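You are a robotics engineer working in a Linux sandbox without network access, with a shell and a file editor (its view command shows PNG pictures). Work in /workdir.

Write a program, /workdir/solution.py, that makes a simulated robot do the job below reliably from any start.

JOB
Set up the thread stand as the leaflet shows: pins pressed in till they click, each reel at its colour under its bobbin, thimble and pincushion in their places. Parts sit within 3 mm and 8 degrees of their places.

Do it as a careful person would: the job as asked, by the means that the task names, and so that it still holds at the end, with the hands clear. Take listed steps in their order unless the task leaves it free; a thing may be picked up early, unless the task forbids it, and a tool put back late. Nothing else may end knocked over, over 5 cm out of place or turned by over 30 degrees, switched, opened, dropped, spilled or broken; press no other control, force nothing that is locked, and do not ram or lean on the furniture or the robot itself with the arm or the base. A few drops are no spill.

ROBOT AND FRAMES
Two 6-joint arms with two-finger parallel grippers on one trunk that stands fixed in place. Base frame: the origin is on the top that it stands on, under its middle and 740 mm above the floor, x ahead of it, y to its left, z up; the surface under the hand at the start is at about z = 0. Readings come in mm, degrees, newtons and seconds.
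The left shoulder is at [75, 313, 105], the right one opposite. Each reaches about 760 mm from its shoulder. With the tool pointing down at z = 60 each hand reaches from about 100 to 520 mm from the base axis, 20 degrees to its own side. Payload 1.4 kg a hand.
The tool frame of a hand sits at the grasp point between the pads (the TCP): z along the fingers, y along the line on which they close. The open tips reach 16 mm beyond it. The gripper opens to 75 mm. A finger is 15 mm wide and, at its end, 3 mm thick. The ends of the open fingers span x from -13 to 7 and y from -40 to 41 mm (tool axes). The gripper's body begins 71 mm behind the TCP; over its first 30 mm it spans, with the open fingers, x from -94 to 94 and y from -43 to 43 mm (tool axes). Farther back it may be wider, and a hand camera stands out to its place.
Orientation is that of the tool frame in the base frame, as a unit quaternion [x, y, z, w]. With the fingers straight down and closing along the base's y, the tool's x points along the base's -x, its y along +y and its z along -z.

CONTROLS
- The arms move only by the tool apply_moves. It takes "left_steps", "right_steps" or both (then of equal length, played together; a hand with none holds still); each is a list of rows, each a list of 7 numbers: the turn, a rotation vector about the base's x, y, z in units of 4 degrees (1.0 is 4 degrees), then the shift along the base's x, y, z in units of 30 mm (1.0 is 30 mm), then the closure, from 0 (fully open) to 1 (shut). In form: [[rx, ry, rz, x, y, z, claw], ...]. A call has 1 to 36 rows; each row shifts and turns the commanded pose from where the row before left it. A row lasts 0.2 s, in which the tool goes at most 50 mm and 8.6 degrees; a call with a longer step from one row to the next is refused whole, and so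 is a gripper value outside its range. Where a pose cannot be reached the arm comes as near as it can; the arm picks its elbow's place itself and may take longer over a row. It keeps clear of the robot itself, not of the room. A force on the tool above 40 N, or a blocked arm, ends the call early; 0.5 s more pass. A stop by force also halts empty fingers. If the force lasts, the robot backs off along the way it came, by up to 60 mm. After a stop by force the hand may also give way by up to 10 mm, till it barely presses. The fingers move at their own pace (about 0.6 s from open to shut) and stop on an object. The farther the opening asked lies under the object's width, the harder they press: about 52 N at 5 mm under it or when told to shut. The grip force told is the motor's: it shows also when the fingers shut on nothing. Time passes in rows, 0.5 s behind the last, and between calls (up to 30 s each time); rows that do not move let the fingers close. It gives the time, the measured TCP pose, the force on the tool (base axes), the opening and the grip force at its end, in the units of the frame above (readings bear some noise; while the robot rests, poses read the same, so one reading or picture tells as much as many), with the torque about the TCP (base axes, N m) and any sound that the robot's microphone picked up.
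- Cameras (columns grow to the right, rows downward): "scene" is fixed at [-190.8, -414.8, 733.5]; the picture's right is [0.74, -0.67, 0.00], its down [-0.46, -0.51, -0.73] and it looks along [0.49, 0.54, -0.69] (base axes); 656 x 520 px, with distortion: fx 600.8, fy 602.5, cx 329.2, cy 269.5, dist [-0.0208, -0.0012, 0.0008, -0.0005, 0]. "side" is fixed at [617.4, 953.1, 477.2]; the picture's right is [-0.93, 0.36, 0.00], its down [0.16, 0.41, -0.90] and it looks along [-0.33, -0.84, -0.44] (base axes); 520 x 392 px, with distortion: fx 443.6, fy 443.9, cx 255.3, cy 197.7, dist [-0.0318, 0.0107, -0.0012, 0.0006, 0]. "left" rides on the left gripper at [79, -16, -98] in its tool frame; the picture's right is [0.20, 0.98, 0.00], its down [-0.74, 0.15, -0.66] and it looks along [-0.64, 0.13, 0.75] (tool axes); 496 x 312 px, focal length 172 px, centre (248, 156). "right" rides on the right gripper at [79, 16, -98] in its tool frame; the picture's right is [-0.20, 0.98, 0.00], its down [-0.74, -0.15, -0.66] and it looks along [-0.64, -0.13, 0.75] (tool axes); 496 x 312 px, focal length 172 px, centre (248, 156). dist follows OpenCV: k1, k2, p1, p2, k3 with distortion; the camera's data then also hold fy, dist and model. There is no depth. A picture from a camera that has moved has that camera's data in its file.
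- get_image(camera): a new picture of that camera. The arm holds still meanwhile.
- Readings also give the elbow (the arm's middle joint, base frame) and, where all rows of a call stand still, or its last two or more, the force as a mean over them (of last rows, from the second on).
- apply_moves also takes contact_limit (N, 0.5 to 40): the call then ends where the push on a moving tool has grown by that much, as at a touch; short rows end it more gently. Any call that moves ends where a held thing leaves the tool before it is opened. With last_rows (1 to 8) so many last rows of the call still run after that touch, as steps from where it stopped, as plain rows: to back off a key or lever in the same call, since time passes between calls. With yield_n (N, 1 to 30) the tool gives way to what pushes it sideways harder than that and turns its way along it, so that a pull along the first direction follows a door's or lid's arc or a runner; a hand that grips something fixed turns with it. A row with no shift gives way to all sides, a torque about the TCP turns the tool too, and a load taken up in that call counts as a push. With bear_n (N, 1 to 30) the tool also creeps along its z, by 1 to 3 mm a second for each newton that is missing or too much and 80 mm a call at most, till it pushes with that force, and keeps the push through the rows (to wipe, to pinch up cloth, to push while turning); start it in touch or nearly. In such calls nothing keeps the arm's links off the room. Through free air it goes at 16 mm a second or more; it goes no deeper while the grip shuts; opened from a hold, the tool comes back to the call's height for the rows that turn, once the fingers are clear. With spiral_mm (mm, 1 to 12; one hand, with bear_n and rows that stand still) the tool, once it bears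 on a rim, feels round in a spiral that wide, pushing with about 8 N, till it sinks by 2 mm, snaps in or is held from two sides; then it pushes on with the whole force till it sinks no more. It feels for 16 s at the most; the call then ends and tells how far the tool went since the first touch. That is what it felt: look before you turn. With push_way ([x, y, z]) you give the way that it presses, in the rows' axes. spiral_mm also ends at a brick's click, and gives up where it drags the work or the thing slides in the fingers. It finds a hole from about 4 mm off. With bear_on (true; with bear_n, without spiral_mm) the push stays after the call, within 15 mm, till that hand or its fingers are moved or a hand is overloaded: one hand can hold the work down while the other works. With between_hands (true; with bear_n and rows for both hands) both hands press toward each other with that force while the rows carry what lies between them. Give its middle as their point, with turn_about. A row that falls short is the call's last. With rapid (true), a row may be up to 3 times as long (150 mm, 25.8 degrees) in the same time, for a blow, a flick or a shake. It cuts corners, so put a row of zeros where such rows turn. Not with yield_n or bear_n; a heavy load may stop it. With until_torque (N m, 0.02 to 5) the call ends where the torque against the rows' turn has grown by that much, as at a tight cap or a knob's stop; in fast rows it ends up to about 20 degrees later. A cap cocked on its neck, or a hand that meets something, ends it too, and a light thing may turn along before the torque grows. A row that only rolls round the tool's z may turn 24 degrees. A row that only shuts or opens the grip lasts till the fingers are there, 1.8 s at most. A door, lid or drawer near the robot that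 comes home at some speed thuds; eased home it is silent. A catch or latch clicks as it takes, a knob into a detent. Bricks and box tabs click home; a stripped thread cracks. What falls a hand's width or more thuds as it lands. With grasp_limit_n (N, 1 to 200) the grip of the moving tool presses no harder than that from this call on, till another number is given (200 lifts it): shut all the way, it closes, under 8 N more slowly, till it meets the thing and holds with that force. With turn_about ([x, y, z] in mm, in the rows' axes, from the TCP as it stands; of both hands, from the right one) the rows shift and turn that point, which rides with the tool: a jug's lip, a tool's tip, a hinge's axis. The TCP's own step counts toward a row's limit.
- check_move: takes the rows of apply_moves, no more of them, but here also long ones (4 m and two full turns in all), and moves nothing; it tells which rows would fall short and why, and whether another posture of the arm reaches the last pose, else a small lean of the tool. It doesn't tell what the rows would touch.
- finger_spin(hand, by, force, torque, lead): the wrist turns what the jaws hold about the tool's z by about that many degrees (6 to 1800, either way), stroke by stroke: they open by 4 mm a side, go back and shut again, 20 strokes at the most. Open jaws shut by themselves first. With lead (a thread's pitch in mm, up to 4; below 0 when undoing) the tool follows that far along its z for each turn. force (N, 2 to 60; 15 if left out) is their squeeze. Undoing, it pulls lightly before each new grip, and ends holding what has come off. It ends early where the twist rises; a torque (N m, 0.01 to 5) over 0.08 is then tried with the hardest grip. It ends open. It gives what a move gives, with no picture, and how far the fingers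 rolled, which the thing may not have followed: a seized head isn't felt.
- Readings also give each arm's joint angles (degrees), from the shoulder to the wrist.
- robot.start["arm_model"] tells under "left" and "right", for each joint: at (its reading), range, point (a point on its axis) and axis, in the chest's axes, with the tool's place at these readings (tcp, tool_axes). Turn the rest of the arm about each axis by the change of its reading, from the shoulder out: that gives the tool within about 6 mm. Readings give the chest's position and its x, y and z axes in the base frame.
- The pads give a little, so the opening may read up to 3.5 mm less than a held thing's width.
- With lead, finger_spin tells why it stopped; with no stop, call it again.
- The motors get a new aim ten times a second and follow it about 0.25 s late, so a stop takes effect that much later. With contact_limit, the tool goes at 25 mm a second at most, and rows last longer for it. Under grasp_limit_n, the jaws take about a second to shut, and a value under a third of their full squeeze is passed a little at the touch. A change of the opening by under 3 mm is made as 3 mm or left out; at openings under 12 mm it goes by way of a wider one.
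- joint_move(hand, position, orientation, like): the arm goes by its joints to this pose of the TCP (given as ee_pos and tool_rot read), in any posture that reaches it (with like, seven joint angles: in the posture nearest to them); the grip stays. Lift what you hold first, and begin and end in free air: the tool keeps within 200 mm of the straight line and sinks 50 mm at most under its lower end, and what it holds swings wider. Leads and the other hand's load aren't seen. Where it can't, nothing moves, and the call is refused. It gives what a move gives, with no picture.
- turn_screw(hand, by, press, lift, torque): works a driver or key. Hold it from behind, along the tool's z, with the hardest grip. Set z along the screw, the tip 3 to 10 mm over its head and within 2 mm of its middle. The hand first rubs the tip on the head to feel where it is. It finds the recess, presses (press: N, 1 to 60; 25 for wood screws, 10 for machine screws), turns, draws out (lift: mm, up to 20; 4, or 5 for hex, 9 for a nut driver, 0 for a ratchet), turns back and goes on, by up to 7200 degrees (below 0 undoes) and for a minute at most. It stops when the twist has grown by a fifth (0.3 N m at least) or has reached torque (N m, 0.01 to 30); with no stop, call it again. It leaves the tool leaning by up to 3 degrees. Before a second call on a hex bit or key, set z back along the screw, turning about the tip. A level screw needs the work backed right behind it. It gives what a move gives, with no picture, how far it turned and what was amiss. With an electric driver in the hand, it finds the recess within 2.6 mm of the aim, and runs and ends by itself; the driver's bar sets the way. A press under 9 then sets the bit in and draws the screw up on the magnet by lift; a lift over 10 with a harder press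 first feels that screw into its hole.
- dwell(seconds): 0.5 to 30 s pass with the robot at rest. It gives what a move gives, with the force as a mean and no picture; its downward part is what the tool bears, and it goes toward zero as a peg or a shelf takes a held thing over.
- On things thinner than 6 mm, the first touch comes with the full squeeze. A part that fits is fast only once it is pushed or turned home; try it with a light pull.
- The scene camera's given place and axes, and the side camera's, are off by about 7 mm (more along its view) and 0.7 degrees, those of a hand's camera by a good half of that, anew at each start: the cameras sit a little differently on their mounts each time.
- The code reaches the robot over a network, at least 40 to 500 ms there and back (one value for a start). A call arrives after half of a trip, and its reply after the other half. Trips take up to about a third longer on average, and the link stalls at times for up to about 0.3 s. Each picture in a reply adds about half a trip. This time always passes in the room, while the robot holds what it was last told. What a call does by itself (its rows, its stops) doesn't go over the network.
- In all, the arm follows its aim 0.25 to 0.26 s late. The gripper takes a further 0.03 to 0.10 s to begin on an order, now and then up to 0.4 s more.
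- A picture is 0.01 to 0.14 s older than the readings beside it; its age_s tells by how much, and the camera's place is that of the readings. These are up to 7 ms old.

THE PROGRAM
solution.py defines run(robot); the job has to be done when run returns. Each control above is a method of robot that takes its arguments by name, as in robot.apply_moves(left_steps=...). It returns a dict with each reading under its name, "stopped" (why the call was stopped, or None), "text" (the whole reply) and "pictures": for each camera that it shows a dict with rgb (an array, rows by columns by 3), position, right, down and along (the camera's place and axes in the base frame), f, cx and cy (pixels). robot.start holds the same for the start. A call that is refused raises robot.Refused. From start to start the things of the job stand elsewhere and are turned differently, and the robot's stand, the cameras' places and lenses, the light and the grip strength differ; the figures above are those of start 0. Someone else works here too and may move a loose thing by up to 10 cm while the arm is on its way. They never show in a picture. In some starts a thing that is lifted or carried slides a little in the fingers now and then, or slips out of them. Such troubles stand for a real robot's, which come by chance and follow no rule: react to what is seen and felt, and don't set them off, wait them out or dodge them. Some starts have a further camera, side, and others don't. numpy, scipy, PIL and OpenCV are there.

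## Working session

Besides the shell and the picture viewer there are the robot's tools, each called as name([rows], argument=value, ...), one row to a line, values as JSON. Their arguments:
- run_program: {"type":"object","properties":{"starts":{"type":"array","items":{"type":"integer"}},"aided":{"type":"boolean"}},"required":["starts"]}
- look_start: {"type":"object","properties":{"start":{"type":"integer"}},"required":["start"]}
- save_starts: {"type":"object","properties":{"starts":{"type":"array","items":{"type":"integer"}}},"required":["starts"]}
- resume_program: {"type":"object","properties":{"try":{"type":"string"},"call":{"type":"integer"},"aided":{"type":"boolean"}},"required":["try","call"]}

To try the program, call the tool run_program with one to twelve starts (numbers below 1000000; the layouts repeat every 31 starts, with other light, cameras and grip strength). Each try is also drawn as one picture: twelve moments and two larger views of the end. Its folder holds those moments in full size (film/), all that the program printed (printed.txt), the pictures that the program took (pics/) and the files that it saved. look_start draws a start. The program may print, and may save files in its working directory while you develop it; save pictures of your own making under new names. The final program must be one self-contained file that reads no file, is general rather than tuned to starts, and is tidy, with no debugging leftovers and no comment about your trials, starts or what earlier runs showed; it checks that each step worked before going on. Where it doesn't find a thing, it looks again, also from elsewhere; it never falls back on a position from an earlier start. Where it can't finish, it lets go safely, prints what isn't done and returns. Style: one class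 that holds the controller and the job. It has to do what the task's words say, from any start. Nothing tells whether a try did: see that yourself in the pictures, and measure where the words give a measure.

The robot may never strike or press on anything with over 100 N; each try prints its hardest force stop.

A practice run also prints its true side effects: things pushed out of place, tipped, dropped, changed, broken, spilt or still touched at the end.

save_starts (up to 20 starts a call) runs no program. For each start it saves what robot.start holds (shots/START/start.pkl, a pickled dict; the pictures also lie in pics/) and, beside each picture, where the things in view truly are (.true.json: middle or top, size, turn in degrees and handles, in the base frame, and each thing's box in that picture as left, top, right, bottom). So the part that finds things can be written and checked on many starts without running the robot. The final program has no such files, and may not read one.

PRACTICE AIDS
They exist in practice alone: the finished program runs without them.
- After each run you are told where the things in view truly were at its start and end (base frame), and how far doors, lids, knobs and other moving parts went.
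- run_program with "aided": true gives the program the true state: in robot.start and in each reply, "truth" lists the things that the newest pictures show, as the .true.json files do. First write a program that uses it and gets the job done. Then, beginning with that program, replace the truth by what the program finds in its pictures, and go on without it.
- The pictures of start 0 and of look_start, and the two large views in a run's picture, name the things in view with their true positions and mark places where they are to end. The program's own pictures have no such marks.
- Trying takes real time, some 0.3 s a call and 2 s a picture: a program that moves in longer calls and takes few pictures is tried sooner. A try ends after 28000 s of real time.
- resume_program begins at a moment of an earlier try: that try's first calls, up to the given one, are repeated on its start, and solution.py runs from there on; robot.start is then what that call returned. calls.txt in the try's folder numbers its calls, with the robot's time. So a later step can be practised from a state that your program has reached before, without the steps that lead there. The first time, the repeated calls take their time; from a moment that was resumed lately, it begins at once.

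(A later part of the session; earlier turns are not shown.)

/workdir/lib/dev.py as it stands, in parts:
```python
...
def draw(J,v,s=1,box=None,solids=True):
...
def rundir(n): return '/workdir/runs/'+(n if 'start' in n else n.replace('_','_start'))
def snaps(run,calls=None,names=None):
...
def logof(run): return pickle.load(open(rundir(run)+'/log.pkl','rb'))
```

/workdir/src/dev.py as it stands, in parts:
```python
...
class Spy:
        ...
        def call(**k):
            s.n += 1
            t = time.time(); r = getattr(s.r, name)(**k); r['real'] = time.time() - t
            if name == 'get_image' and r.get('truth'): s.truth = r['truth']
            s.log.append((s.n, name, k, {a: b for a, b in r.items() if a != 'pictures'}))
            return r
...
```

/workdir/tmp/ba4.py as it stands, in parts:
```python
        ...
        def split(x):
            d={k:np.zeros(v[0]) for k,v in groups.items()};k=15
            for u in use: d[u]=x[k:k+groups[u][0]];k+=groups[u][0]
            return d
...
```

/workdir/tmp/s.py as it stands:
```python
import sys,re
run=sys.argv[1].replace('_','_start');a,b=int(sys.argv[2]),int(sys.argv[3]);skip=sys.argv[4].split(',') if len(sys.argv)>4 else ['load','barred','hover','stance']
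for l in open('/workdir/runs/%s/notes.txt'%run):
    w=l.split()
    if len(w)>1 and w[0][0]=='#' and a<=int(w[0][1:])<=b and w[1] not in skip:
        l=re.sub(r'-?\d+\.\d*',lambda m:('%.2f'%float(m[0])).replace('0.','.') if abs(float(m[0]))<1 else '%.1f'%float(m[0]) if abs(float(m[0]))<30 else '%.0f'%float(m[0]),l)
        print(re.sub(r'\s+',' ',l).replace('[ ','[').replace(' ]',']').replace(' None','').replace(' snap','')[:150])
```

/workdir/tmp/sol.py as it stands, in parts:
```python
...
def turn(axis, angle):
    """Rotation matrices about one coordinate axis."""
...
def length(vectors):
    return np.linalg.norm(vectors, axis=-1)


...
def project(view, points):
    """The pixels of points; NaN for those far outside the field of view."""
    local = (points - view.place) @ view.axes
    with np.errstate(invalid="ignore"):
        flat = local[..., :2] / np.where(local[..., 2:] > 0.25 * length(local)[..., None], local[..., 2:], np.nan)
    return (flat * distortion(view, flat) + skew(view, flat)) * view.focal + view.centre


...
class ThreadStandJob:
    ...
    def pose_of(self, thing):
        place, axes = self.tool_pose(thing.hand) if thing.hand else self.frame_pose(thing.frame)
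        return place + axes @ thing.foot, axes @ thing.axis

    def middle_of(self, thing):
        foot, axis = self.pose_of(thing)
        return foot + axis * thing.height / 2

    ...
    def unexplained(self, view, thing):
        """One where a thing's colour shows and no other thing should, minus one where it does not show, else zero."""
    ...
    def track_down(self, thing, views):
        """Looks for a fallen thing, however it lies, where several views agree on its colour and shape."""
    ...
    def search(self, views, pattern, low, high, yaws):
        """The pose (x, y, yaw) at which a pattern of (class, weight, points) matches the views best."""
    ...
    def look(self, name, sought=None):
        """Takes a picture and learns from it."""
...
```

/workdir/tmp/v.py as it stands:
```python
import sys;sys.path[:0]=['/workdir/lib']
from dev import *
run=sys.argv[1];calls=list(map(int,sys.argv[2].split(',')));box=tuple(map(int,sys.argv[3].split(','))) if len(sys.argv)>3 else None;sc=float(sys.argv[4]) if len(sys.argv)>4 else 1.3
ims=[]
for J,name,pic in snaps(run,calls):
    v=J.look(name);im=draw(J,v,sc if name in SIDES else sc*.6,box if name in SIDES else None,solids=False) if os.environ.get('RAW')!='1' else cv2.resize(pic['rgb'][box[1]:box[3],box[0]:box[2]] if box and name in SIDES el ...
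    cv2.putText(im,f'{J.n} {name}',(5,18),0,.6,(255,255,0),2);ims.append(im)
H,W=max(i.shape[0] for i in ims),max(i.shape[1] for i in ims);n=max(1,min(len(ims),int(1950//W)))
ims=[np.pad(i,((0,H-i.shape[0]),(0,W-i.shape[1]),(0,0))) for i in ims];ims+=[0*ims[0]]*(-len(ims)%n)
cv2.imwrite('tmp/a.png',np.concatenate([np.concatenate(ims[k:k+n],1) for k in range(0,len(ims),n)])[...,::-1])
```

View /workdir/tmp/a.png

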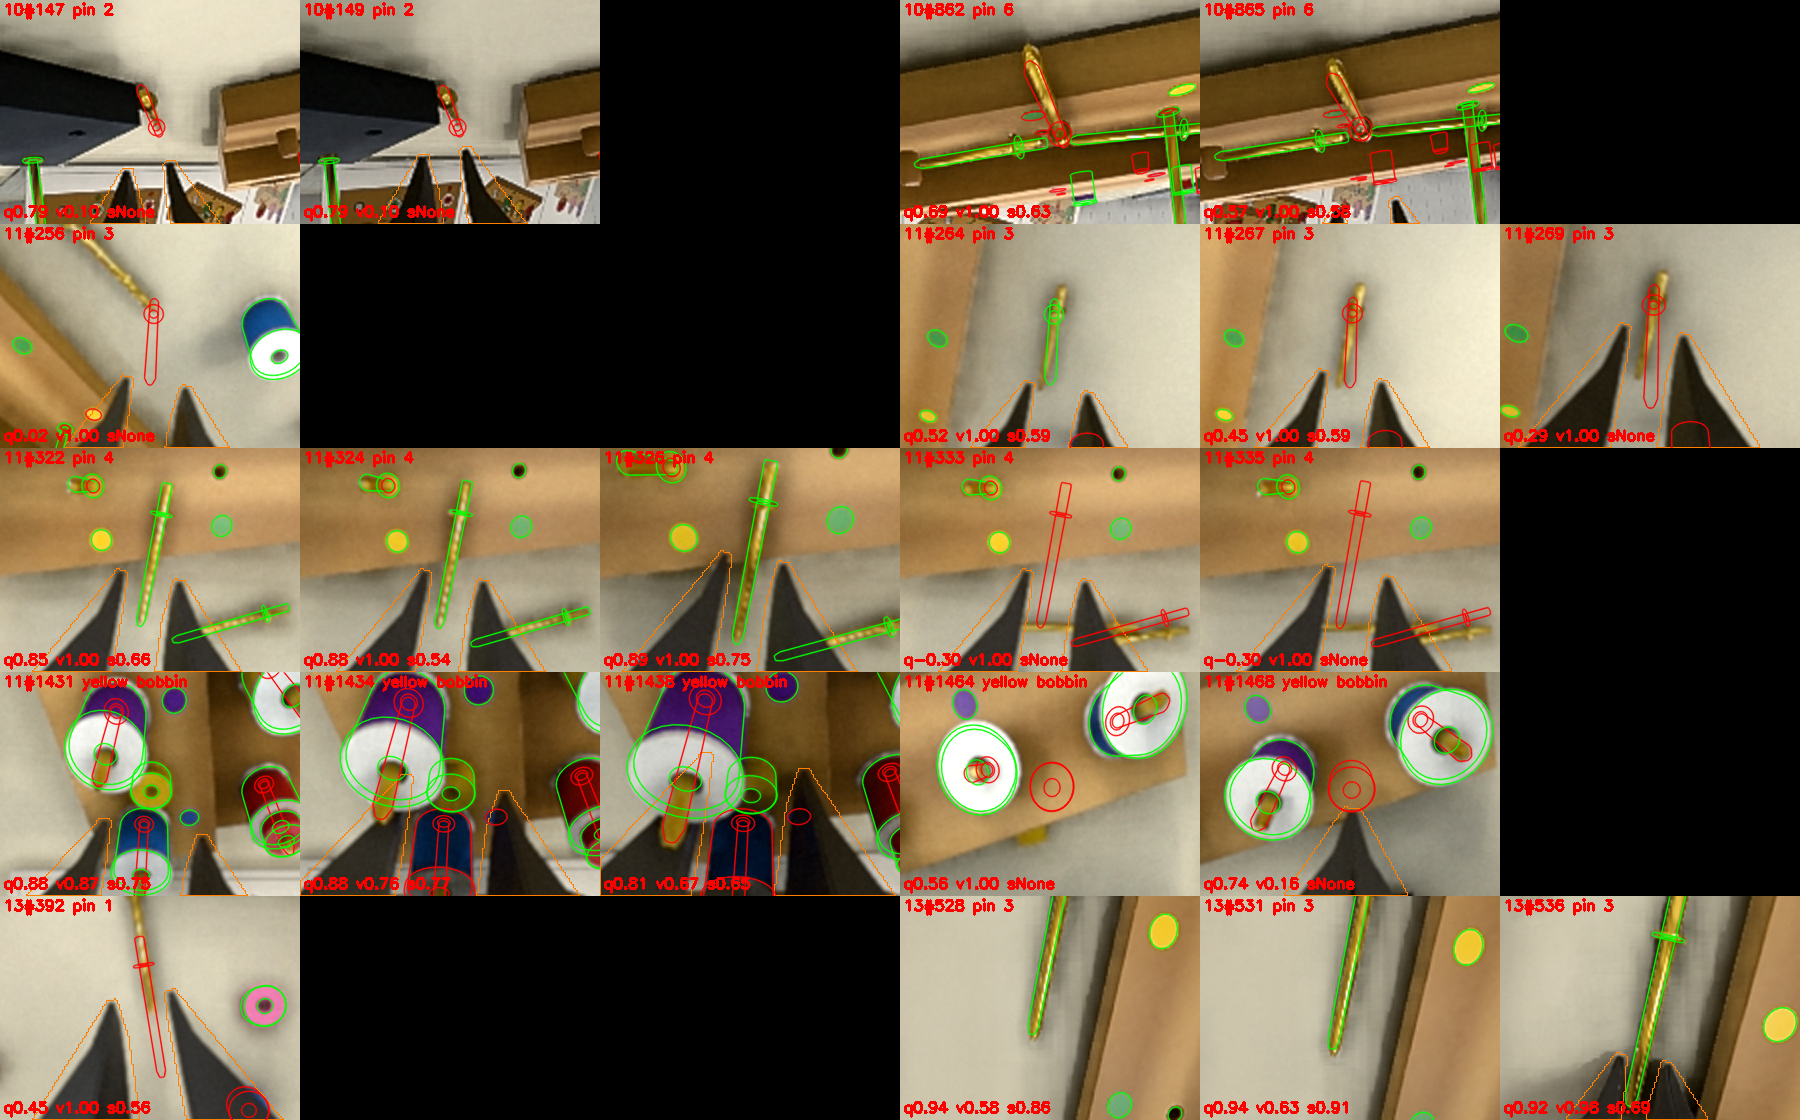

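```bash
cd /workdir && python tmp/w.py 033_13:1307 033_13:1644 033_13:1738 033_13:1758 033_14:689 033_14:2591 033_15:778 033_15:999 033_18:1296 033_18:1670; python tmp/s.py 033_13 527 540; python tmp/s.py 033_11 321 328;  python tmp/s.py 033_11 1430 1445
```

```text
#527 plan pin 3 15.3 left [-.06 -.34 -.94] [.26 1.5 1.0] 15 [363 36 7.0] [.17 .98 -.05] 
#531 take 39 0 [.17 -1.4 .71] 
#533 take 0 0 [-.48 1.3 -1.2] 
#536 take 0 0 [.08 .35 -.08] 
#537 shut .00 
#537 TROUBLE the fingers missed it 
#321 plan pin 4 8.2 left [-.06 -.34 -.94] [.00 .00 1.0] 21 [342 272 31] [.18 .98 -.05] 
#324 take 39 0 [-2.4 -1.4 -1.5] 
#326 take 0 0 [.54 -1.1 -.37] 
#327 shut .00 
#327 TROUBLE the fingers missed it 
#1430 plan yellow bobbin 10.2 left [.08 -.02 -1.0] [.00 .00 1.0] 37 [425 215 48] [.00 .00 1.0] 
#1434 take 15.5 0 [.32 -.87 .82] 
#1438 take 0 0 [.20 -.36 .53] 
#1439 shut 26.2 
#1439 TROUBLE the fingers missed it 
#1444 plan yellow bobbin 11.8 left [-.02 -.08 -1.0] [.32 1.2 1.0] 0 [424 215 48] [.00 .00 1.0] 
```

View /workdir/tmp/a.png

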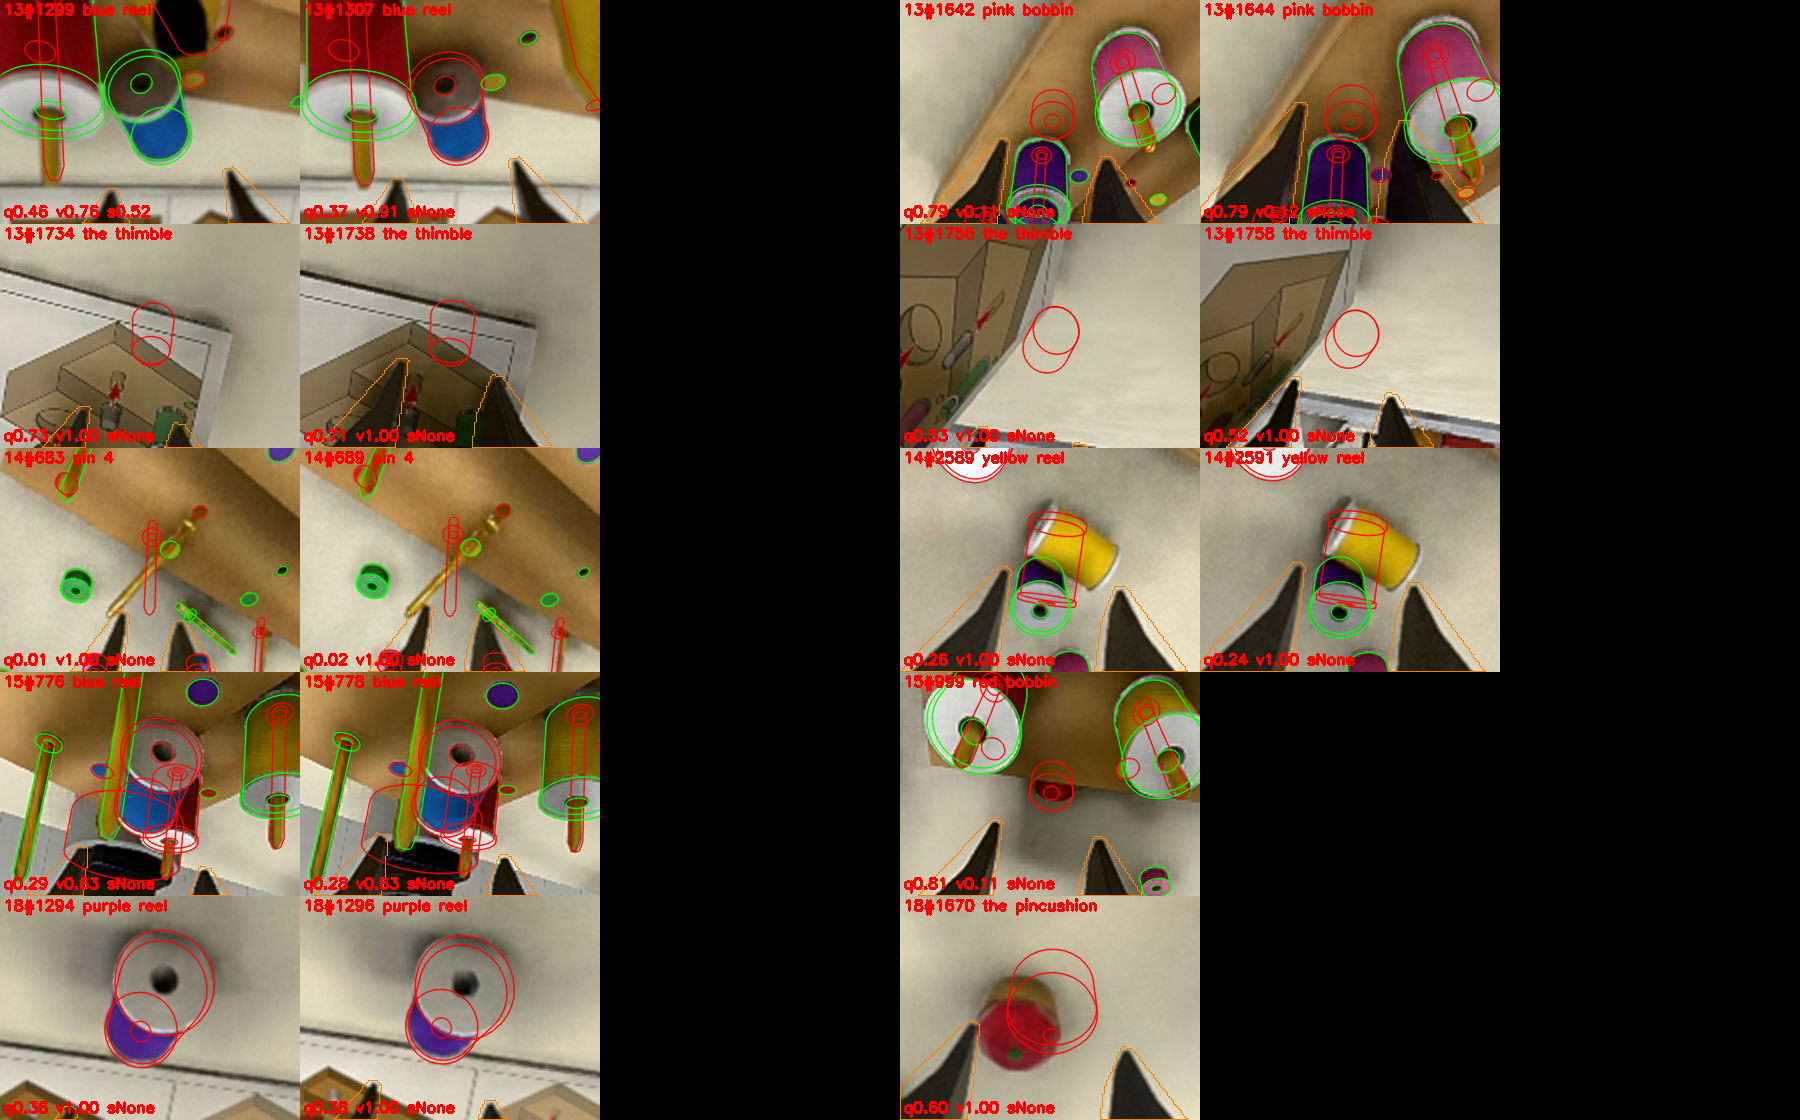

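```bash
cd /workdir && python tmp/s.py 033_10 438 700 barred,hover | head -42; echo; python tmp/s.py 033_13 540 640 barred,track | head -20; echo;  python tmp/s.py 033_13 1112 1182 barred,track,hover | awk '!(/stance inf/ && c++>1)' | head -30
```

```text
#438 DROP pin 6 [288 -179 54] [-.00 -.00 1.0] 
#440 TROUBLE dropped 
#440 stance .28 [-.91 .38 -.19] [.18 -.07 -.98] 
#443 load [-.05 .17 -.03 .81 .12 -.16] .53 
#444 TROUBLE it left the fingers 
#457 track pin 6 [314 -191 33] 4 6.4 [311 -188 25.5] [.92 -.38 -.04] 
#460 plan pin 2 33 right [-.18 -.19 -.97] [.00 .00 1.0] 21 [353 -316 7.0] [.68 .73 -.05] 
#464 take 39 0 [-.20 .22 1.0] 
#466 take 0 0 [-.13 .89 -.97] 
#467 shut 3.9 
#469 load [-.09 .07 .34 .05 .15 .19] .77 
#469 stance inf [-.21 -.00 -.98] [.98 -.01 -.21] 
#469 stance .40 [-.83 -.48 .26] [-.23 -.13 -.96] 
#473 load [-.10 -.17 .03 .02 .52 .20] .85 
#482 placed pin 2 True 0 
#489 plan pin 2 9.6 left [-.43 -.25 -.87] [.00 .00 1.0] 21 [131 1.4 7.0] [.87 .49 -.05] 
#492 take 39 0 [.40 .66 -.24] 
#495 take 0 0 [-.41 -.70 .19] 
#496 shut 3.6 
#498 load [.45 -.02 -.13 -.02 -.44 .18] .89 
#498 stance 1.4 [.12 .46 -.88] [-.23 -.85 -.48] 
#502 load [.00 .09 -.40 -.01 .11 -.14] .89 
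#510 load [.04 .10 -.08 -.04 .05 -.07] .83 
#511 load [.05 .15 -.10 -.01 .03 -.19] .83 
#518 load [.38 .09 -.17 -.01 -.37 .01] .93 
#521 load [.33 .23 .26 -.07 -.28 -.13] .88 
#524 load [.32 .14 -.07 -.00 -.30 .02] .93 
#527 load [-.16 .16 -.10 -.00 .17 -.15] .91 
#530 load [-.43 .06 -.91 .05 .54 -.16] .88 
#533 load [.36 .10 -.22 -.04 -.34 -.02] .91 
#536 load [.24 .07 .41 -.11 -.15 .12] .83 
#578 TROUBLE the stand has been moved 
#578 stance 5.1 [.28 .37 -.89] [-.54 -.70 -.46] 
#583 load [.18 -.02 -.39 -.05 -.21 .08] .89 
#591 load [.10 .12 -.20 -.02 .07 -.20] .92 
#592 load [.08 .06 -.16 -.04 .08 -.07] .92 
#600 load [.31 .17 -.32 -.01 -.26 -.10] .86 
#603 load [.30 .14 .10 -.12 -.26 -.06] .86 
#606 load [.30 .16 .01 -.04 -.35 .04] .91 
#609 load [-.13 .14 .08 -.05 .08 -.04] .89 
#612 load [-.39 .10 -.72 .03 .41 -.18] .83 
#615 load [.46 .14 .04 -.07 -.52 .01] .90 

#568 plan pin 2 15.3 left [-.08 -.33 -.94] [.36 1.5 1.0] 15 [352 38 7.0] [.24 .97 -.05] 
#573 take 39 0 [.10 .49 .37] 
#576 take 0 0 [-.87 -.88 .27] 
#577 shut 3.6 
#579 load [-.08 .00 -.52 .04 -.06 .18] .83 
#579 stance .16 [-.24 .18 -.96] [.75 -.59 -.30] 
#584 load [-.12 -.01 -.35 -.11 -.12 .28] .89 
#592 load [.06 .04 -.23 -.04 .27 .10] .90 
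#592 hover [.00 .00 .00] [1.3 2.8 16.9] [.94 -1.6 57] 2 
#600 load [.12 -.09 -.45 -.11 .67 .16] .97 
#600 hover [.00 .00 .00] [.45 4.1 21.5] [.13 -.28 57] 2 
#601 dab [6.7 -2.0 15.0] [-1.6, .50, 3.2] 
#602 press 10 [2.5 -3.5 7.5] [-.10, .00, 9.8] 
#603 press 16 [8.0 -9.2 14.5] [-.30, .20, 2.0] 
#613 load [.06 -.14 -.20 -.05 .39 .46] .69 
#614 load [.06 -.16 -.22 -.05 .41 .50] .73 
#623 load [.12 -.13 .31 -.09 -.41 .62] .87 
#626 load [.32 .07 .59 -.18 -.70 .32] .70 
#629 load [-.01 -.31 .30 -.07 -.33 .66] .75 
#632 load [-.04 -.21 .08 -.10 -.28 .57] .87 

#1112 plan pin 4 56 right [-.12 .32 -.94] [.53 -1.4 1.0] 15 [284 -175 7.0] [-.35 .93 -.05] 
#1118 take 39 0 [-1.2 .44 .04] 
#1120 take 0 0 [2.8 -.74 -1.0] 
#1122 take 0 0 [3.5 -.66 -1.6] 
#1126 take 0 0 [-.53 .20 -1.3] 
#1127 shut 4.0 
#1129 load [-.44 .35 .27 -.31 .60 -.41] .60 
#1129 stance inf [.43 .03 -.90] [.90 .02 .44] 
#1129 stance .30 [-.90 -.24 -.36] [.35 .10 -.93] 
#1129 stance .00 [-.92 -.12 -.36] [.36 .05 -.93] 
#1129 stance .28 [-.24 -.90 -.36] [.09 .35 -.93] 
#1129 stance .00 [-.90 -.24 -.36] [.35 .10 -.93] 
#1129 stance .00 [-.12 -.92 -.36] [.04 .36 -.93] 
#1129 stance .00 [-.57 -.74 -.36] [.22 .29 -.93] 
#1129 stance .12 [-.66 -.66 -.36] [.25 .26 -.93] 
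#1129 stance .00 [-.66 -.66 -.36] [.25 .26 -.93] 
#1129 stance .00 [-.81 -.47 -.36] [.31 .18 -.93] 
#1129 stance .00 [-.92 -.12 -.36] [.36 .05 -.93] 
#1133 load [-.62 .52 .51 -.44 .18 -.48] .64 
#1142 placed pin 4 True 0 
#1145 plan pin 4 32 right [-.29 -.18 -.94] [.00 .00 1.0] 21 [231 -198 7.0] [.85 .52 -.05] 
#1148 take 39 1 [-.86 -1.0 -.51] 
#1150 take 0 2 [-.36 -.93 -1.5] 
#1152 take 0 0 [2.1 1.9 -1.4] 
#1154 take 0 0 [.40 .16 .47] 
#1155 shut 4.0 
#1157 load [-.33 -.01 -.44 -.01 -.18 .10] .72 
#1157 stance inf [-.30 -.00 -.95] [.95 -.00 -.30] 
#1157 TROUBLE there is no room to set it down 
#1157 TROUBLE there is no room to set it down 
```

```bash
cd /workdir && python tmp/s.py 033_11 560 690 barred,track,load | head -44; echo; python tmp/s.py 033_18 640 700 barred,track,load | head -22
```

```text
#577 plan pin 5 .00 left [.17 -.04 -.98] [.00 .00 1.0] 21 [390 199 48] [.00 .00 1.0] 
#581 take 39 0 [-.20 1.6 -.34] 
#585 take 0 0 [-1.5 1.8 -.25] 
#589 take 0 0 [.49 .06 -.42] 
#590 shut 3.8 
#592 stance .00 [-.95 .25 -.17] [.17 -.05 -.98] 
#597 hover [.00 .00 .00] [.38 .91 22.3] [-.42 .21 57] 7 
#598 dab [.46 .62 21.6] [-.90, .70, 11.2] 
#605 hover [.00 .00 .00] [-.14 .34 18.3] [-.11 .18 57] 7 
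#606 dab [1.7 -.20 14.0] [-.80, .40, 5.6] 
#607 press 10 [1.2 -.35 13.4] [-.40, .10, 11.6] 
#612 hover [-.40 .00 .00] [-.45 -.18 19.1] [-.44 .12 57] 6 
#613 dab [.24 -.73 14.0] [1.6, .30, 7.0] 
#614 press 10 [.16 -.15 13.4] [-1.7, .10, 11.2] 
#619 hover [-.80 .40 .00] [-.31 .35 18.6] [-.40 .03 57] 7 
#620 dab [.05 -.13 14.1] [-.80, .30, 5.5] 
#621 press 10 [-.74 -1.3 13.5] [-.60, .50, 11.4] 
#631 hover [-1.2 .80 .00] [-1.5 1.1 18.3] [.12 -.23 57] 7 
#632 dab [-1.2 .45 14.3] [-.20, .00, 2.2] 
#633 press 10 [-1.7 .78 13.6] [.90, -.30, 12.6] 
#641 hover [.40 1.6 .00] [-.22 .75 18.4] [.38 .11 57] 7 
#644 hover [.40 1.6 .00] [.16 1.9 17.8] [.14 -.33 57] 6 
#645 dab [-.12 .04 14.2] [1.8, -.70, 4.7] 
#646 press 10 [-.64 .34 13.3] [.00, -.80, 11.5] 
#651 hover [.80 1.6 .00] [.88 2.1 18.3] [.07 -.16 57] 7 
#652 dab [1.6 1.9 14.2] [.50, -.10, 4.7] 
#653 press 10 [.78 1.8 13.5] [.50, -.90, 12.3] 
#660 hover [-1.6 -1.2 .00] [-1.1 -1.2 18.4] [-.44 .22 57] 7 
#661 dab [-1.5 -1.1 14.3] [1.0, -.40, 6.5] 
#662 press 10 [-2.0 -1.2 13.8] [-.10, .70, 11.9] 
#667 hover [-.80 2.0 .00] [-.16 2.7 17.5] [-.37 -.40 57] 7 
#668 dab [-1.5 1.4 14.2] [-.80, .10, 6.0] 
#669 press 10 [-1.6 1.9 13.6] [-1.1, -.40, 11.3] 
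#676 hover [.80 -2.4 .00] [1.5 -2.4 18.1] [.10 .07 57] 7 
#677 dab [1.3 -3.0 14.4] [1.4, -.10, 4.8] 
#678 press 10 [.86 -3.1 13.6] [.10, .90, 12.3] 
#680 TROUBLE it does not go in 
#681 stance .26 [-.38 .91 -.18] [.06 -.16 -.98] 
#687 hover [.00 .00 .00] [-.86 -1.0 18.4] [.69 .79 57] 8 

#644 plan pin 6 .03 left [.11 -.14 -.98] [.00 .00 1.0] 21 [193 185 24.0] [.00 .00 1.0] 
#647 take 39 0 [.28 .86 .05] 
#650 take 0 0 [-1.2 .33 .98] 
#653 take 0 0 [.07 .12 .38] 
#654 shut 4.0 
#656 stance .02 [-.91 .38 -.17] [.16 -.06 -.98] 
#667 hover [.00 .00 .00] [2.5 .34 18.3] [-1.8 -.18 57] 6 
#674 hover [.00 .00 .00] [.77 .37 18.7] [-.57 .40 57] 5 
#675 dab [.61 .21 13.8] [-.40, .50, 10.8] 
#676 press 10 [-.25 .52 12.9] [-.10, .80, 13.2] 
#680 hover [-.80 .00 .00] [.18 .31 19.1] [-.42 .05 57] 5 
#683 hover [-.80 .00 .00] [-2.3 .19 17.5] [.67 -.18 57] 5 
#685 hover [-.80 .00 .00] [.10 -.45 18.5] [-.99 .23 57] 4 
#686 dab [-1.2 -.11 13.4] [-.90, -.40, 11.9] 
#687 press 10 [-1.3 .64 13.0] [-.70, .90, 13.5] 
#696 hover [.40 -1.2 .00] [1.1 -2.0 19.1] [-.43 .54 57] 5 
```

```bash
cd /workdir && python tmp/v.py 033_11 578,589,612,660 170,120,330,280 3 && cp tmp/a.png tmp/b.png && python tmp/v.py 033_18 645,653,674,685 170,120,330,280 3 && python -c "
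import cv2,numpy as np
cv2.imwrite('tmp/a.png',np.concatenate([cv2.imread('tmp/b.png'),cv2.imread('tmp/a.png')]))"
```

```text
(no output)
```

View /workdir/tmp/a.png

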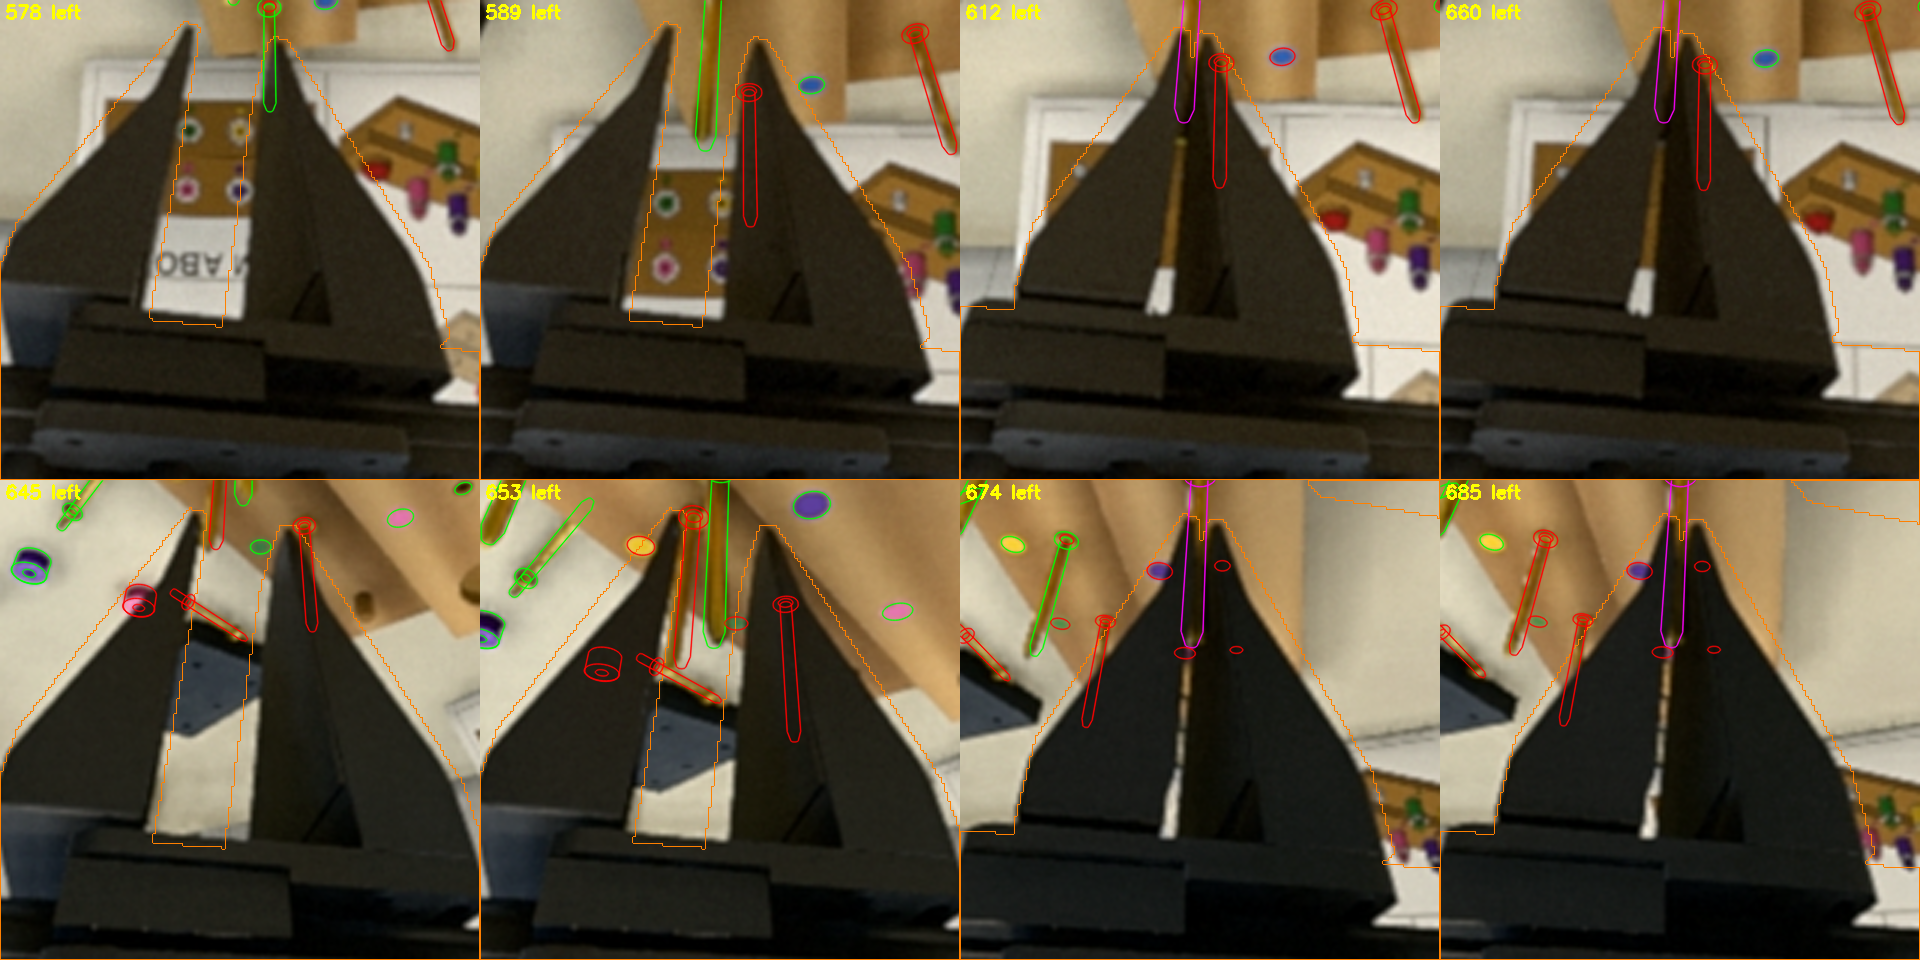

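```bash
cd /workdir && python tmp/v.py 033_11 589,597,612,660 190,50,310,150 4 && cp tmp/a.png tmp/b.png && python tmp/v.py 033_18 653,656,674,685 190,50,310,150 4 && python -c "
import cv2,numpy as np
cv2.imwrite('tmp/a.png',np.concatenate([cv2.imread('tmp/b.png'),cv2.imread('tmp/a.png')]))"
```

```text
(no output)
```

View /workdir/tmp/a.png

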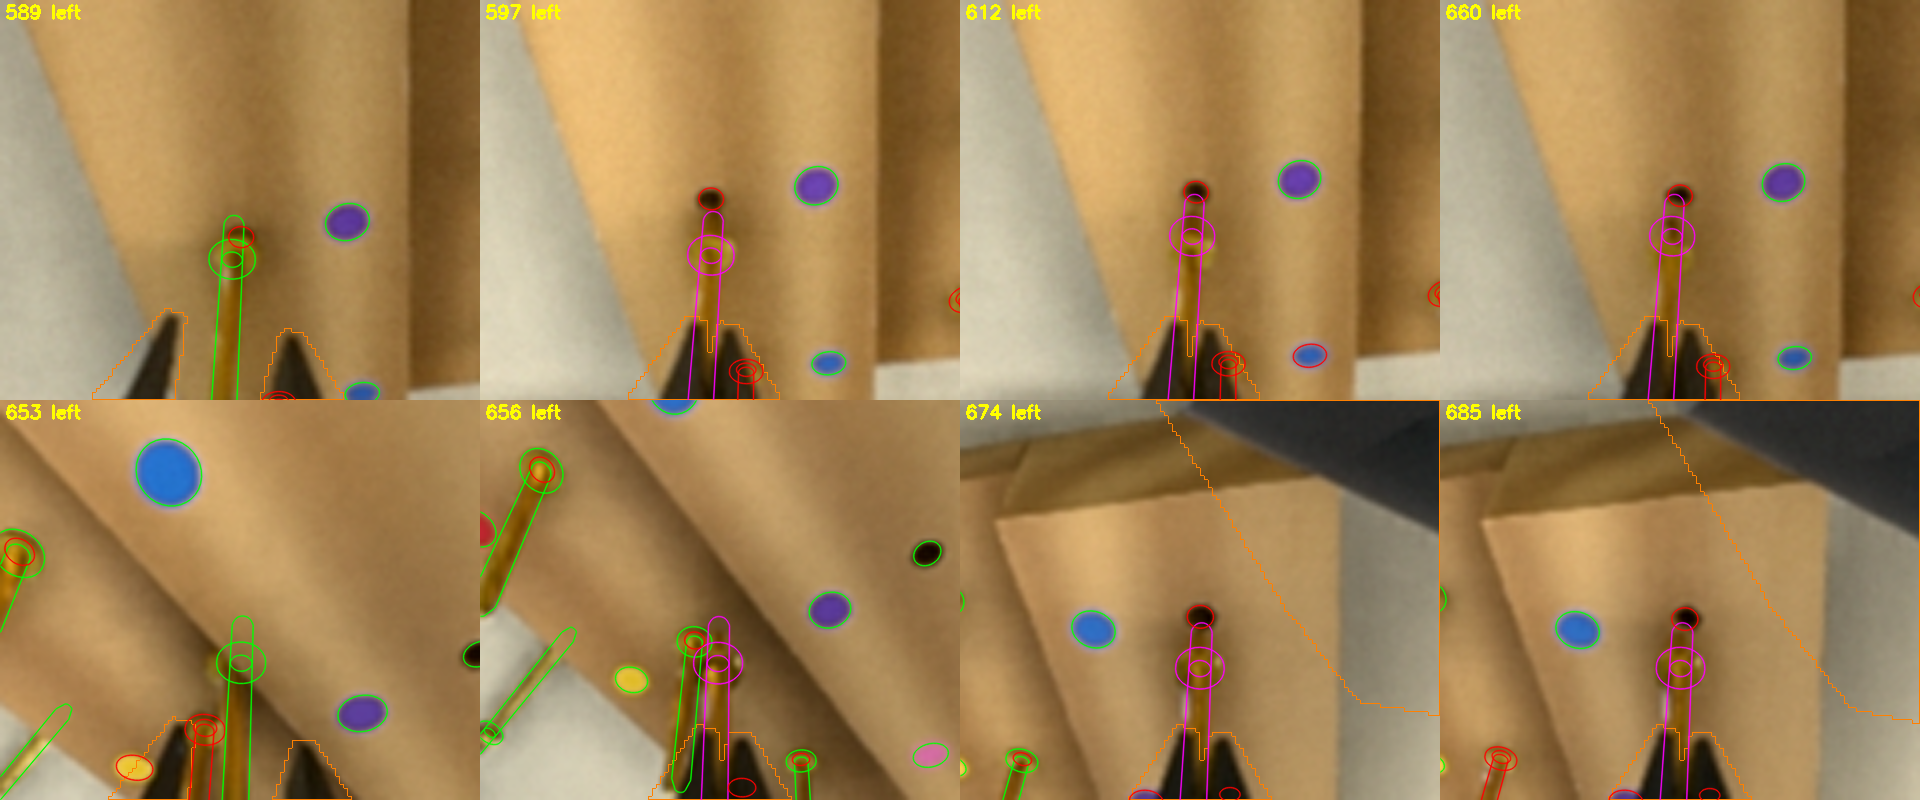

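```bash
cd /workdir && cat > tmp/d2.py <<'E'
import sys,glob,re,pickle
sys.path[:0]=['/workdir/lib']
from dev import *
tot=0
for f in sorted(glob.glob('/workdir/runs/0[23]*/log.pkl')):
    run=f.split('/')[-2]
    if run[:3] in('031','033'): continue
    try: log,d=logof(run)
    except Exception as e: continue
    tot+=1;N=open(rundir(run)+'/notes.txt').read().split('\n')
    for k,(n,name,kw,r) in enumerate(log):
        if 'left the tool' in str(r.get('stopped')):
            hand='left' if 'left_steps' in kw else 'right'
            pl=[l.split() for l in N if re.match(r'#\d+ plan',l) and int(l.split()[0][1:])<n][-1]
            sh=[int(l.split()[0][1:]) for l in N if re.match(r'#\d+ shut',l) and int(l.split()[0][1:])<n][-1]
            r0=[l[3] for l in log if l[0]==sh][0];p0=np.array(r0[hand+'_ee_pos']);p=np.array(r[hand+'_ee_pos'])
            st=d['state'][d['stand'].slot];loc=(p-[st[0],st[1],0])@turn(2,st[2])
            print(run,n,pl[2],pl[3],'row',re.search(r'row (\d+)',r['stopped'])[1],'/',len(kw[hand+'_steps']),'dt %.1f'%(r['time_s']-r0['time_s']),'moved %d'%length((p-p0)[:2]),'z%d'%p[2],'over stand' if abs(loc[0])<140 and abs(loc[1])<80 else '')
print(tot)
E
python tmp/d2.py
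```

```text
020_start82 444 pink reel row 5 / 36 dt 4.6 moved 49 z80 
022_start82 106 red bobbin row 5 / 36 dt 9.6 moved 33 z101 
029_start105 290 pin 6 row 10 / 32 dt 6.3 moved 141 z145 
030_start101 453 pink reel row 11 / 36 dt 5.9 moved 86 z111 
030_start107 457 red bobbin row 11 / 13 dt 2.6 moved 1 z53 
030_start98 221 pin 4 row 9 / 36 dt 6.3 moved 105 z182 
032_start105 290 pin 6 row 12 / 12 dt 3.0 moved 1 z109 
032_start111 447 blue reel row 12 / 36 dt 7.0 moved 46 z98 
49
```

```bash
cd /workdir && cat > tmp/t8.py <<'E'
"""re-runs track_down on the views before a 'track' note: RUN:call[:x,y,z]"""
import sys;sys.path[:0]=['/workdir/lib']
from dev import *
rows=[]
for arg in sys.argv[1:]:
    run,a,*at=arg.split(':');a=int(a)
    w=[l.split() for l in open(rundir(run)+'/notes.txt') if l.startswith('#%d track'%a)][0];nm=w[2]+' '+w[3]
    gi=[int(l.split()[0]) for l in open(rundir(run)+'/calls.txt') if 'get_image' in l];views=[]
    for J,name,pic in snaps(run,[g for g in gi if g<=a][-5:]):
        J.note=lambda *w:0;views.append(J.look(name));K=J
    J=K;views=views[-3-len(J.cameras):];t=[t for t in J.parts if t.name==nm][0];W=[];J.note=lambda *w:W.append('%d/%.1f'%w[3:5]+str(w[5].round()))
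    maps=[J.unexplained(v,t) for v in views]
    ok=J.track_down(t,views);print(arg,ok,*J.pose_of(t),*W)
    r1=[];r2=[]
    for v,m in zip(views,maps):
        c=np.clip(np.nan_to_num(project(v,np.array(at[0].split(','),float) if at else J.middle_of(t))),[40,28],v.size-[40,28]).astype(int)
        v.seen=[t];b=(c[0]-40,c[1]-28,c[0]+40,c[1]+28);im=draw(J,v,4,b,False)
        im[:56,:80]=((m[b[1]:b[3],b[0]:b[2]]+1)*127).astype(np.uint8)[...,None];r1.append(im)
    rows.append(np.concatenate(r1+[0*r1[0]]*(5-len(r1)),1))
cv2.imwrite('tmp/a.png',np.concatenate(rows)[...,::-1])
E
grep -h "track the thimble\|track yellow reel" runs/033_start1[034]/notes.txt | awk '{print $1,$4}' | uniq | head -40 | tr '\n' ' '
```

```text
#1664 thimble #1728 thimble #1741 thimble #1805 thimble #1818 thimble #1882 thimble #1895 thimble #1959 thimble #1729 thimble #1751 thimble #1772 thimble #1833 thimble #1891 thimble #1893 thimble #1949 thimble #1951 thimble #2007 thimble #2009 thimble #2065 thimble #2448 reel #2505 reel #2516 reel #2573 reel #2584 reel #2604 reel #2661 reel #2672 reel #2729 reel #2907 reel #2964 reel #2975 reel #3032 reel 
```

```bash
cd /workdir && python tmp/t8.py 033_10:1664:374,-162,46 033_13:1729:343,288,9 033_14:2448:350,241,14 033_14:2604:350,241,14 | cut -c1-330
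```

```text
033_10:1664:374,-162,46 False [ 382.62 -174.43    0.  ] [0. 0. 1.] 2/0.0[  19. -110.    9.] 2/0.0[472. -55.   9.] 2/0.0[ -9. -83.  10.] 2/0.0[  71. -168.    7.] 2/0.0[472. -95.   8.] 2/0.0[ 479. -230.   10.] 2/0.0[435. -66.  10.] 2/0.0[ 441. -132.    9.]
033_13:1729:343,288,9 True [525.41 345.36   0.  ] [0. 0. 1.] 4/5.2[525. 345.   1.]
033_14:2448:350,241,14 False [276.6  193.42   0.  ] [0. 0. 1.] 4/1.3[343. 258.  22.] 1/0.0[ 337. -211.    5.] 2/0.0[ 363. -152.    5.] 2/0.0[348. 195.   9.] 1/0.0[ 380. -109.    6.] 2/0.0[125. 245.   7.] 3/0.0[151. 212.   5.] 2/0.0[111. 149.   5.]
033_14:2604:350,241,14 False [359.14 244.42   0.  ] [0. 0. 1.] 4/1.3[355. 252.  -1.] 3/0.0[ 443. -112.    6.] 2/0.0[ 379. -115.    5.] 4/0.0[326. 251.  43.] 1/0.0[584. 742.   7.] 2/0.0[ 336. -216.    4.] 2/0.0[110. 146.   7.] 2/0.0[ 357. -162.    6.]
```

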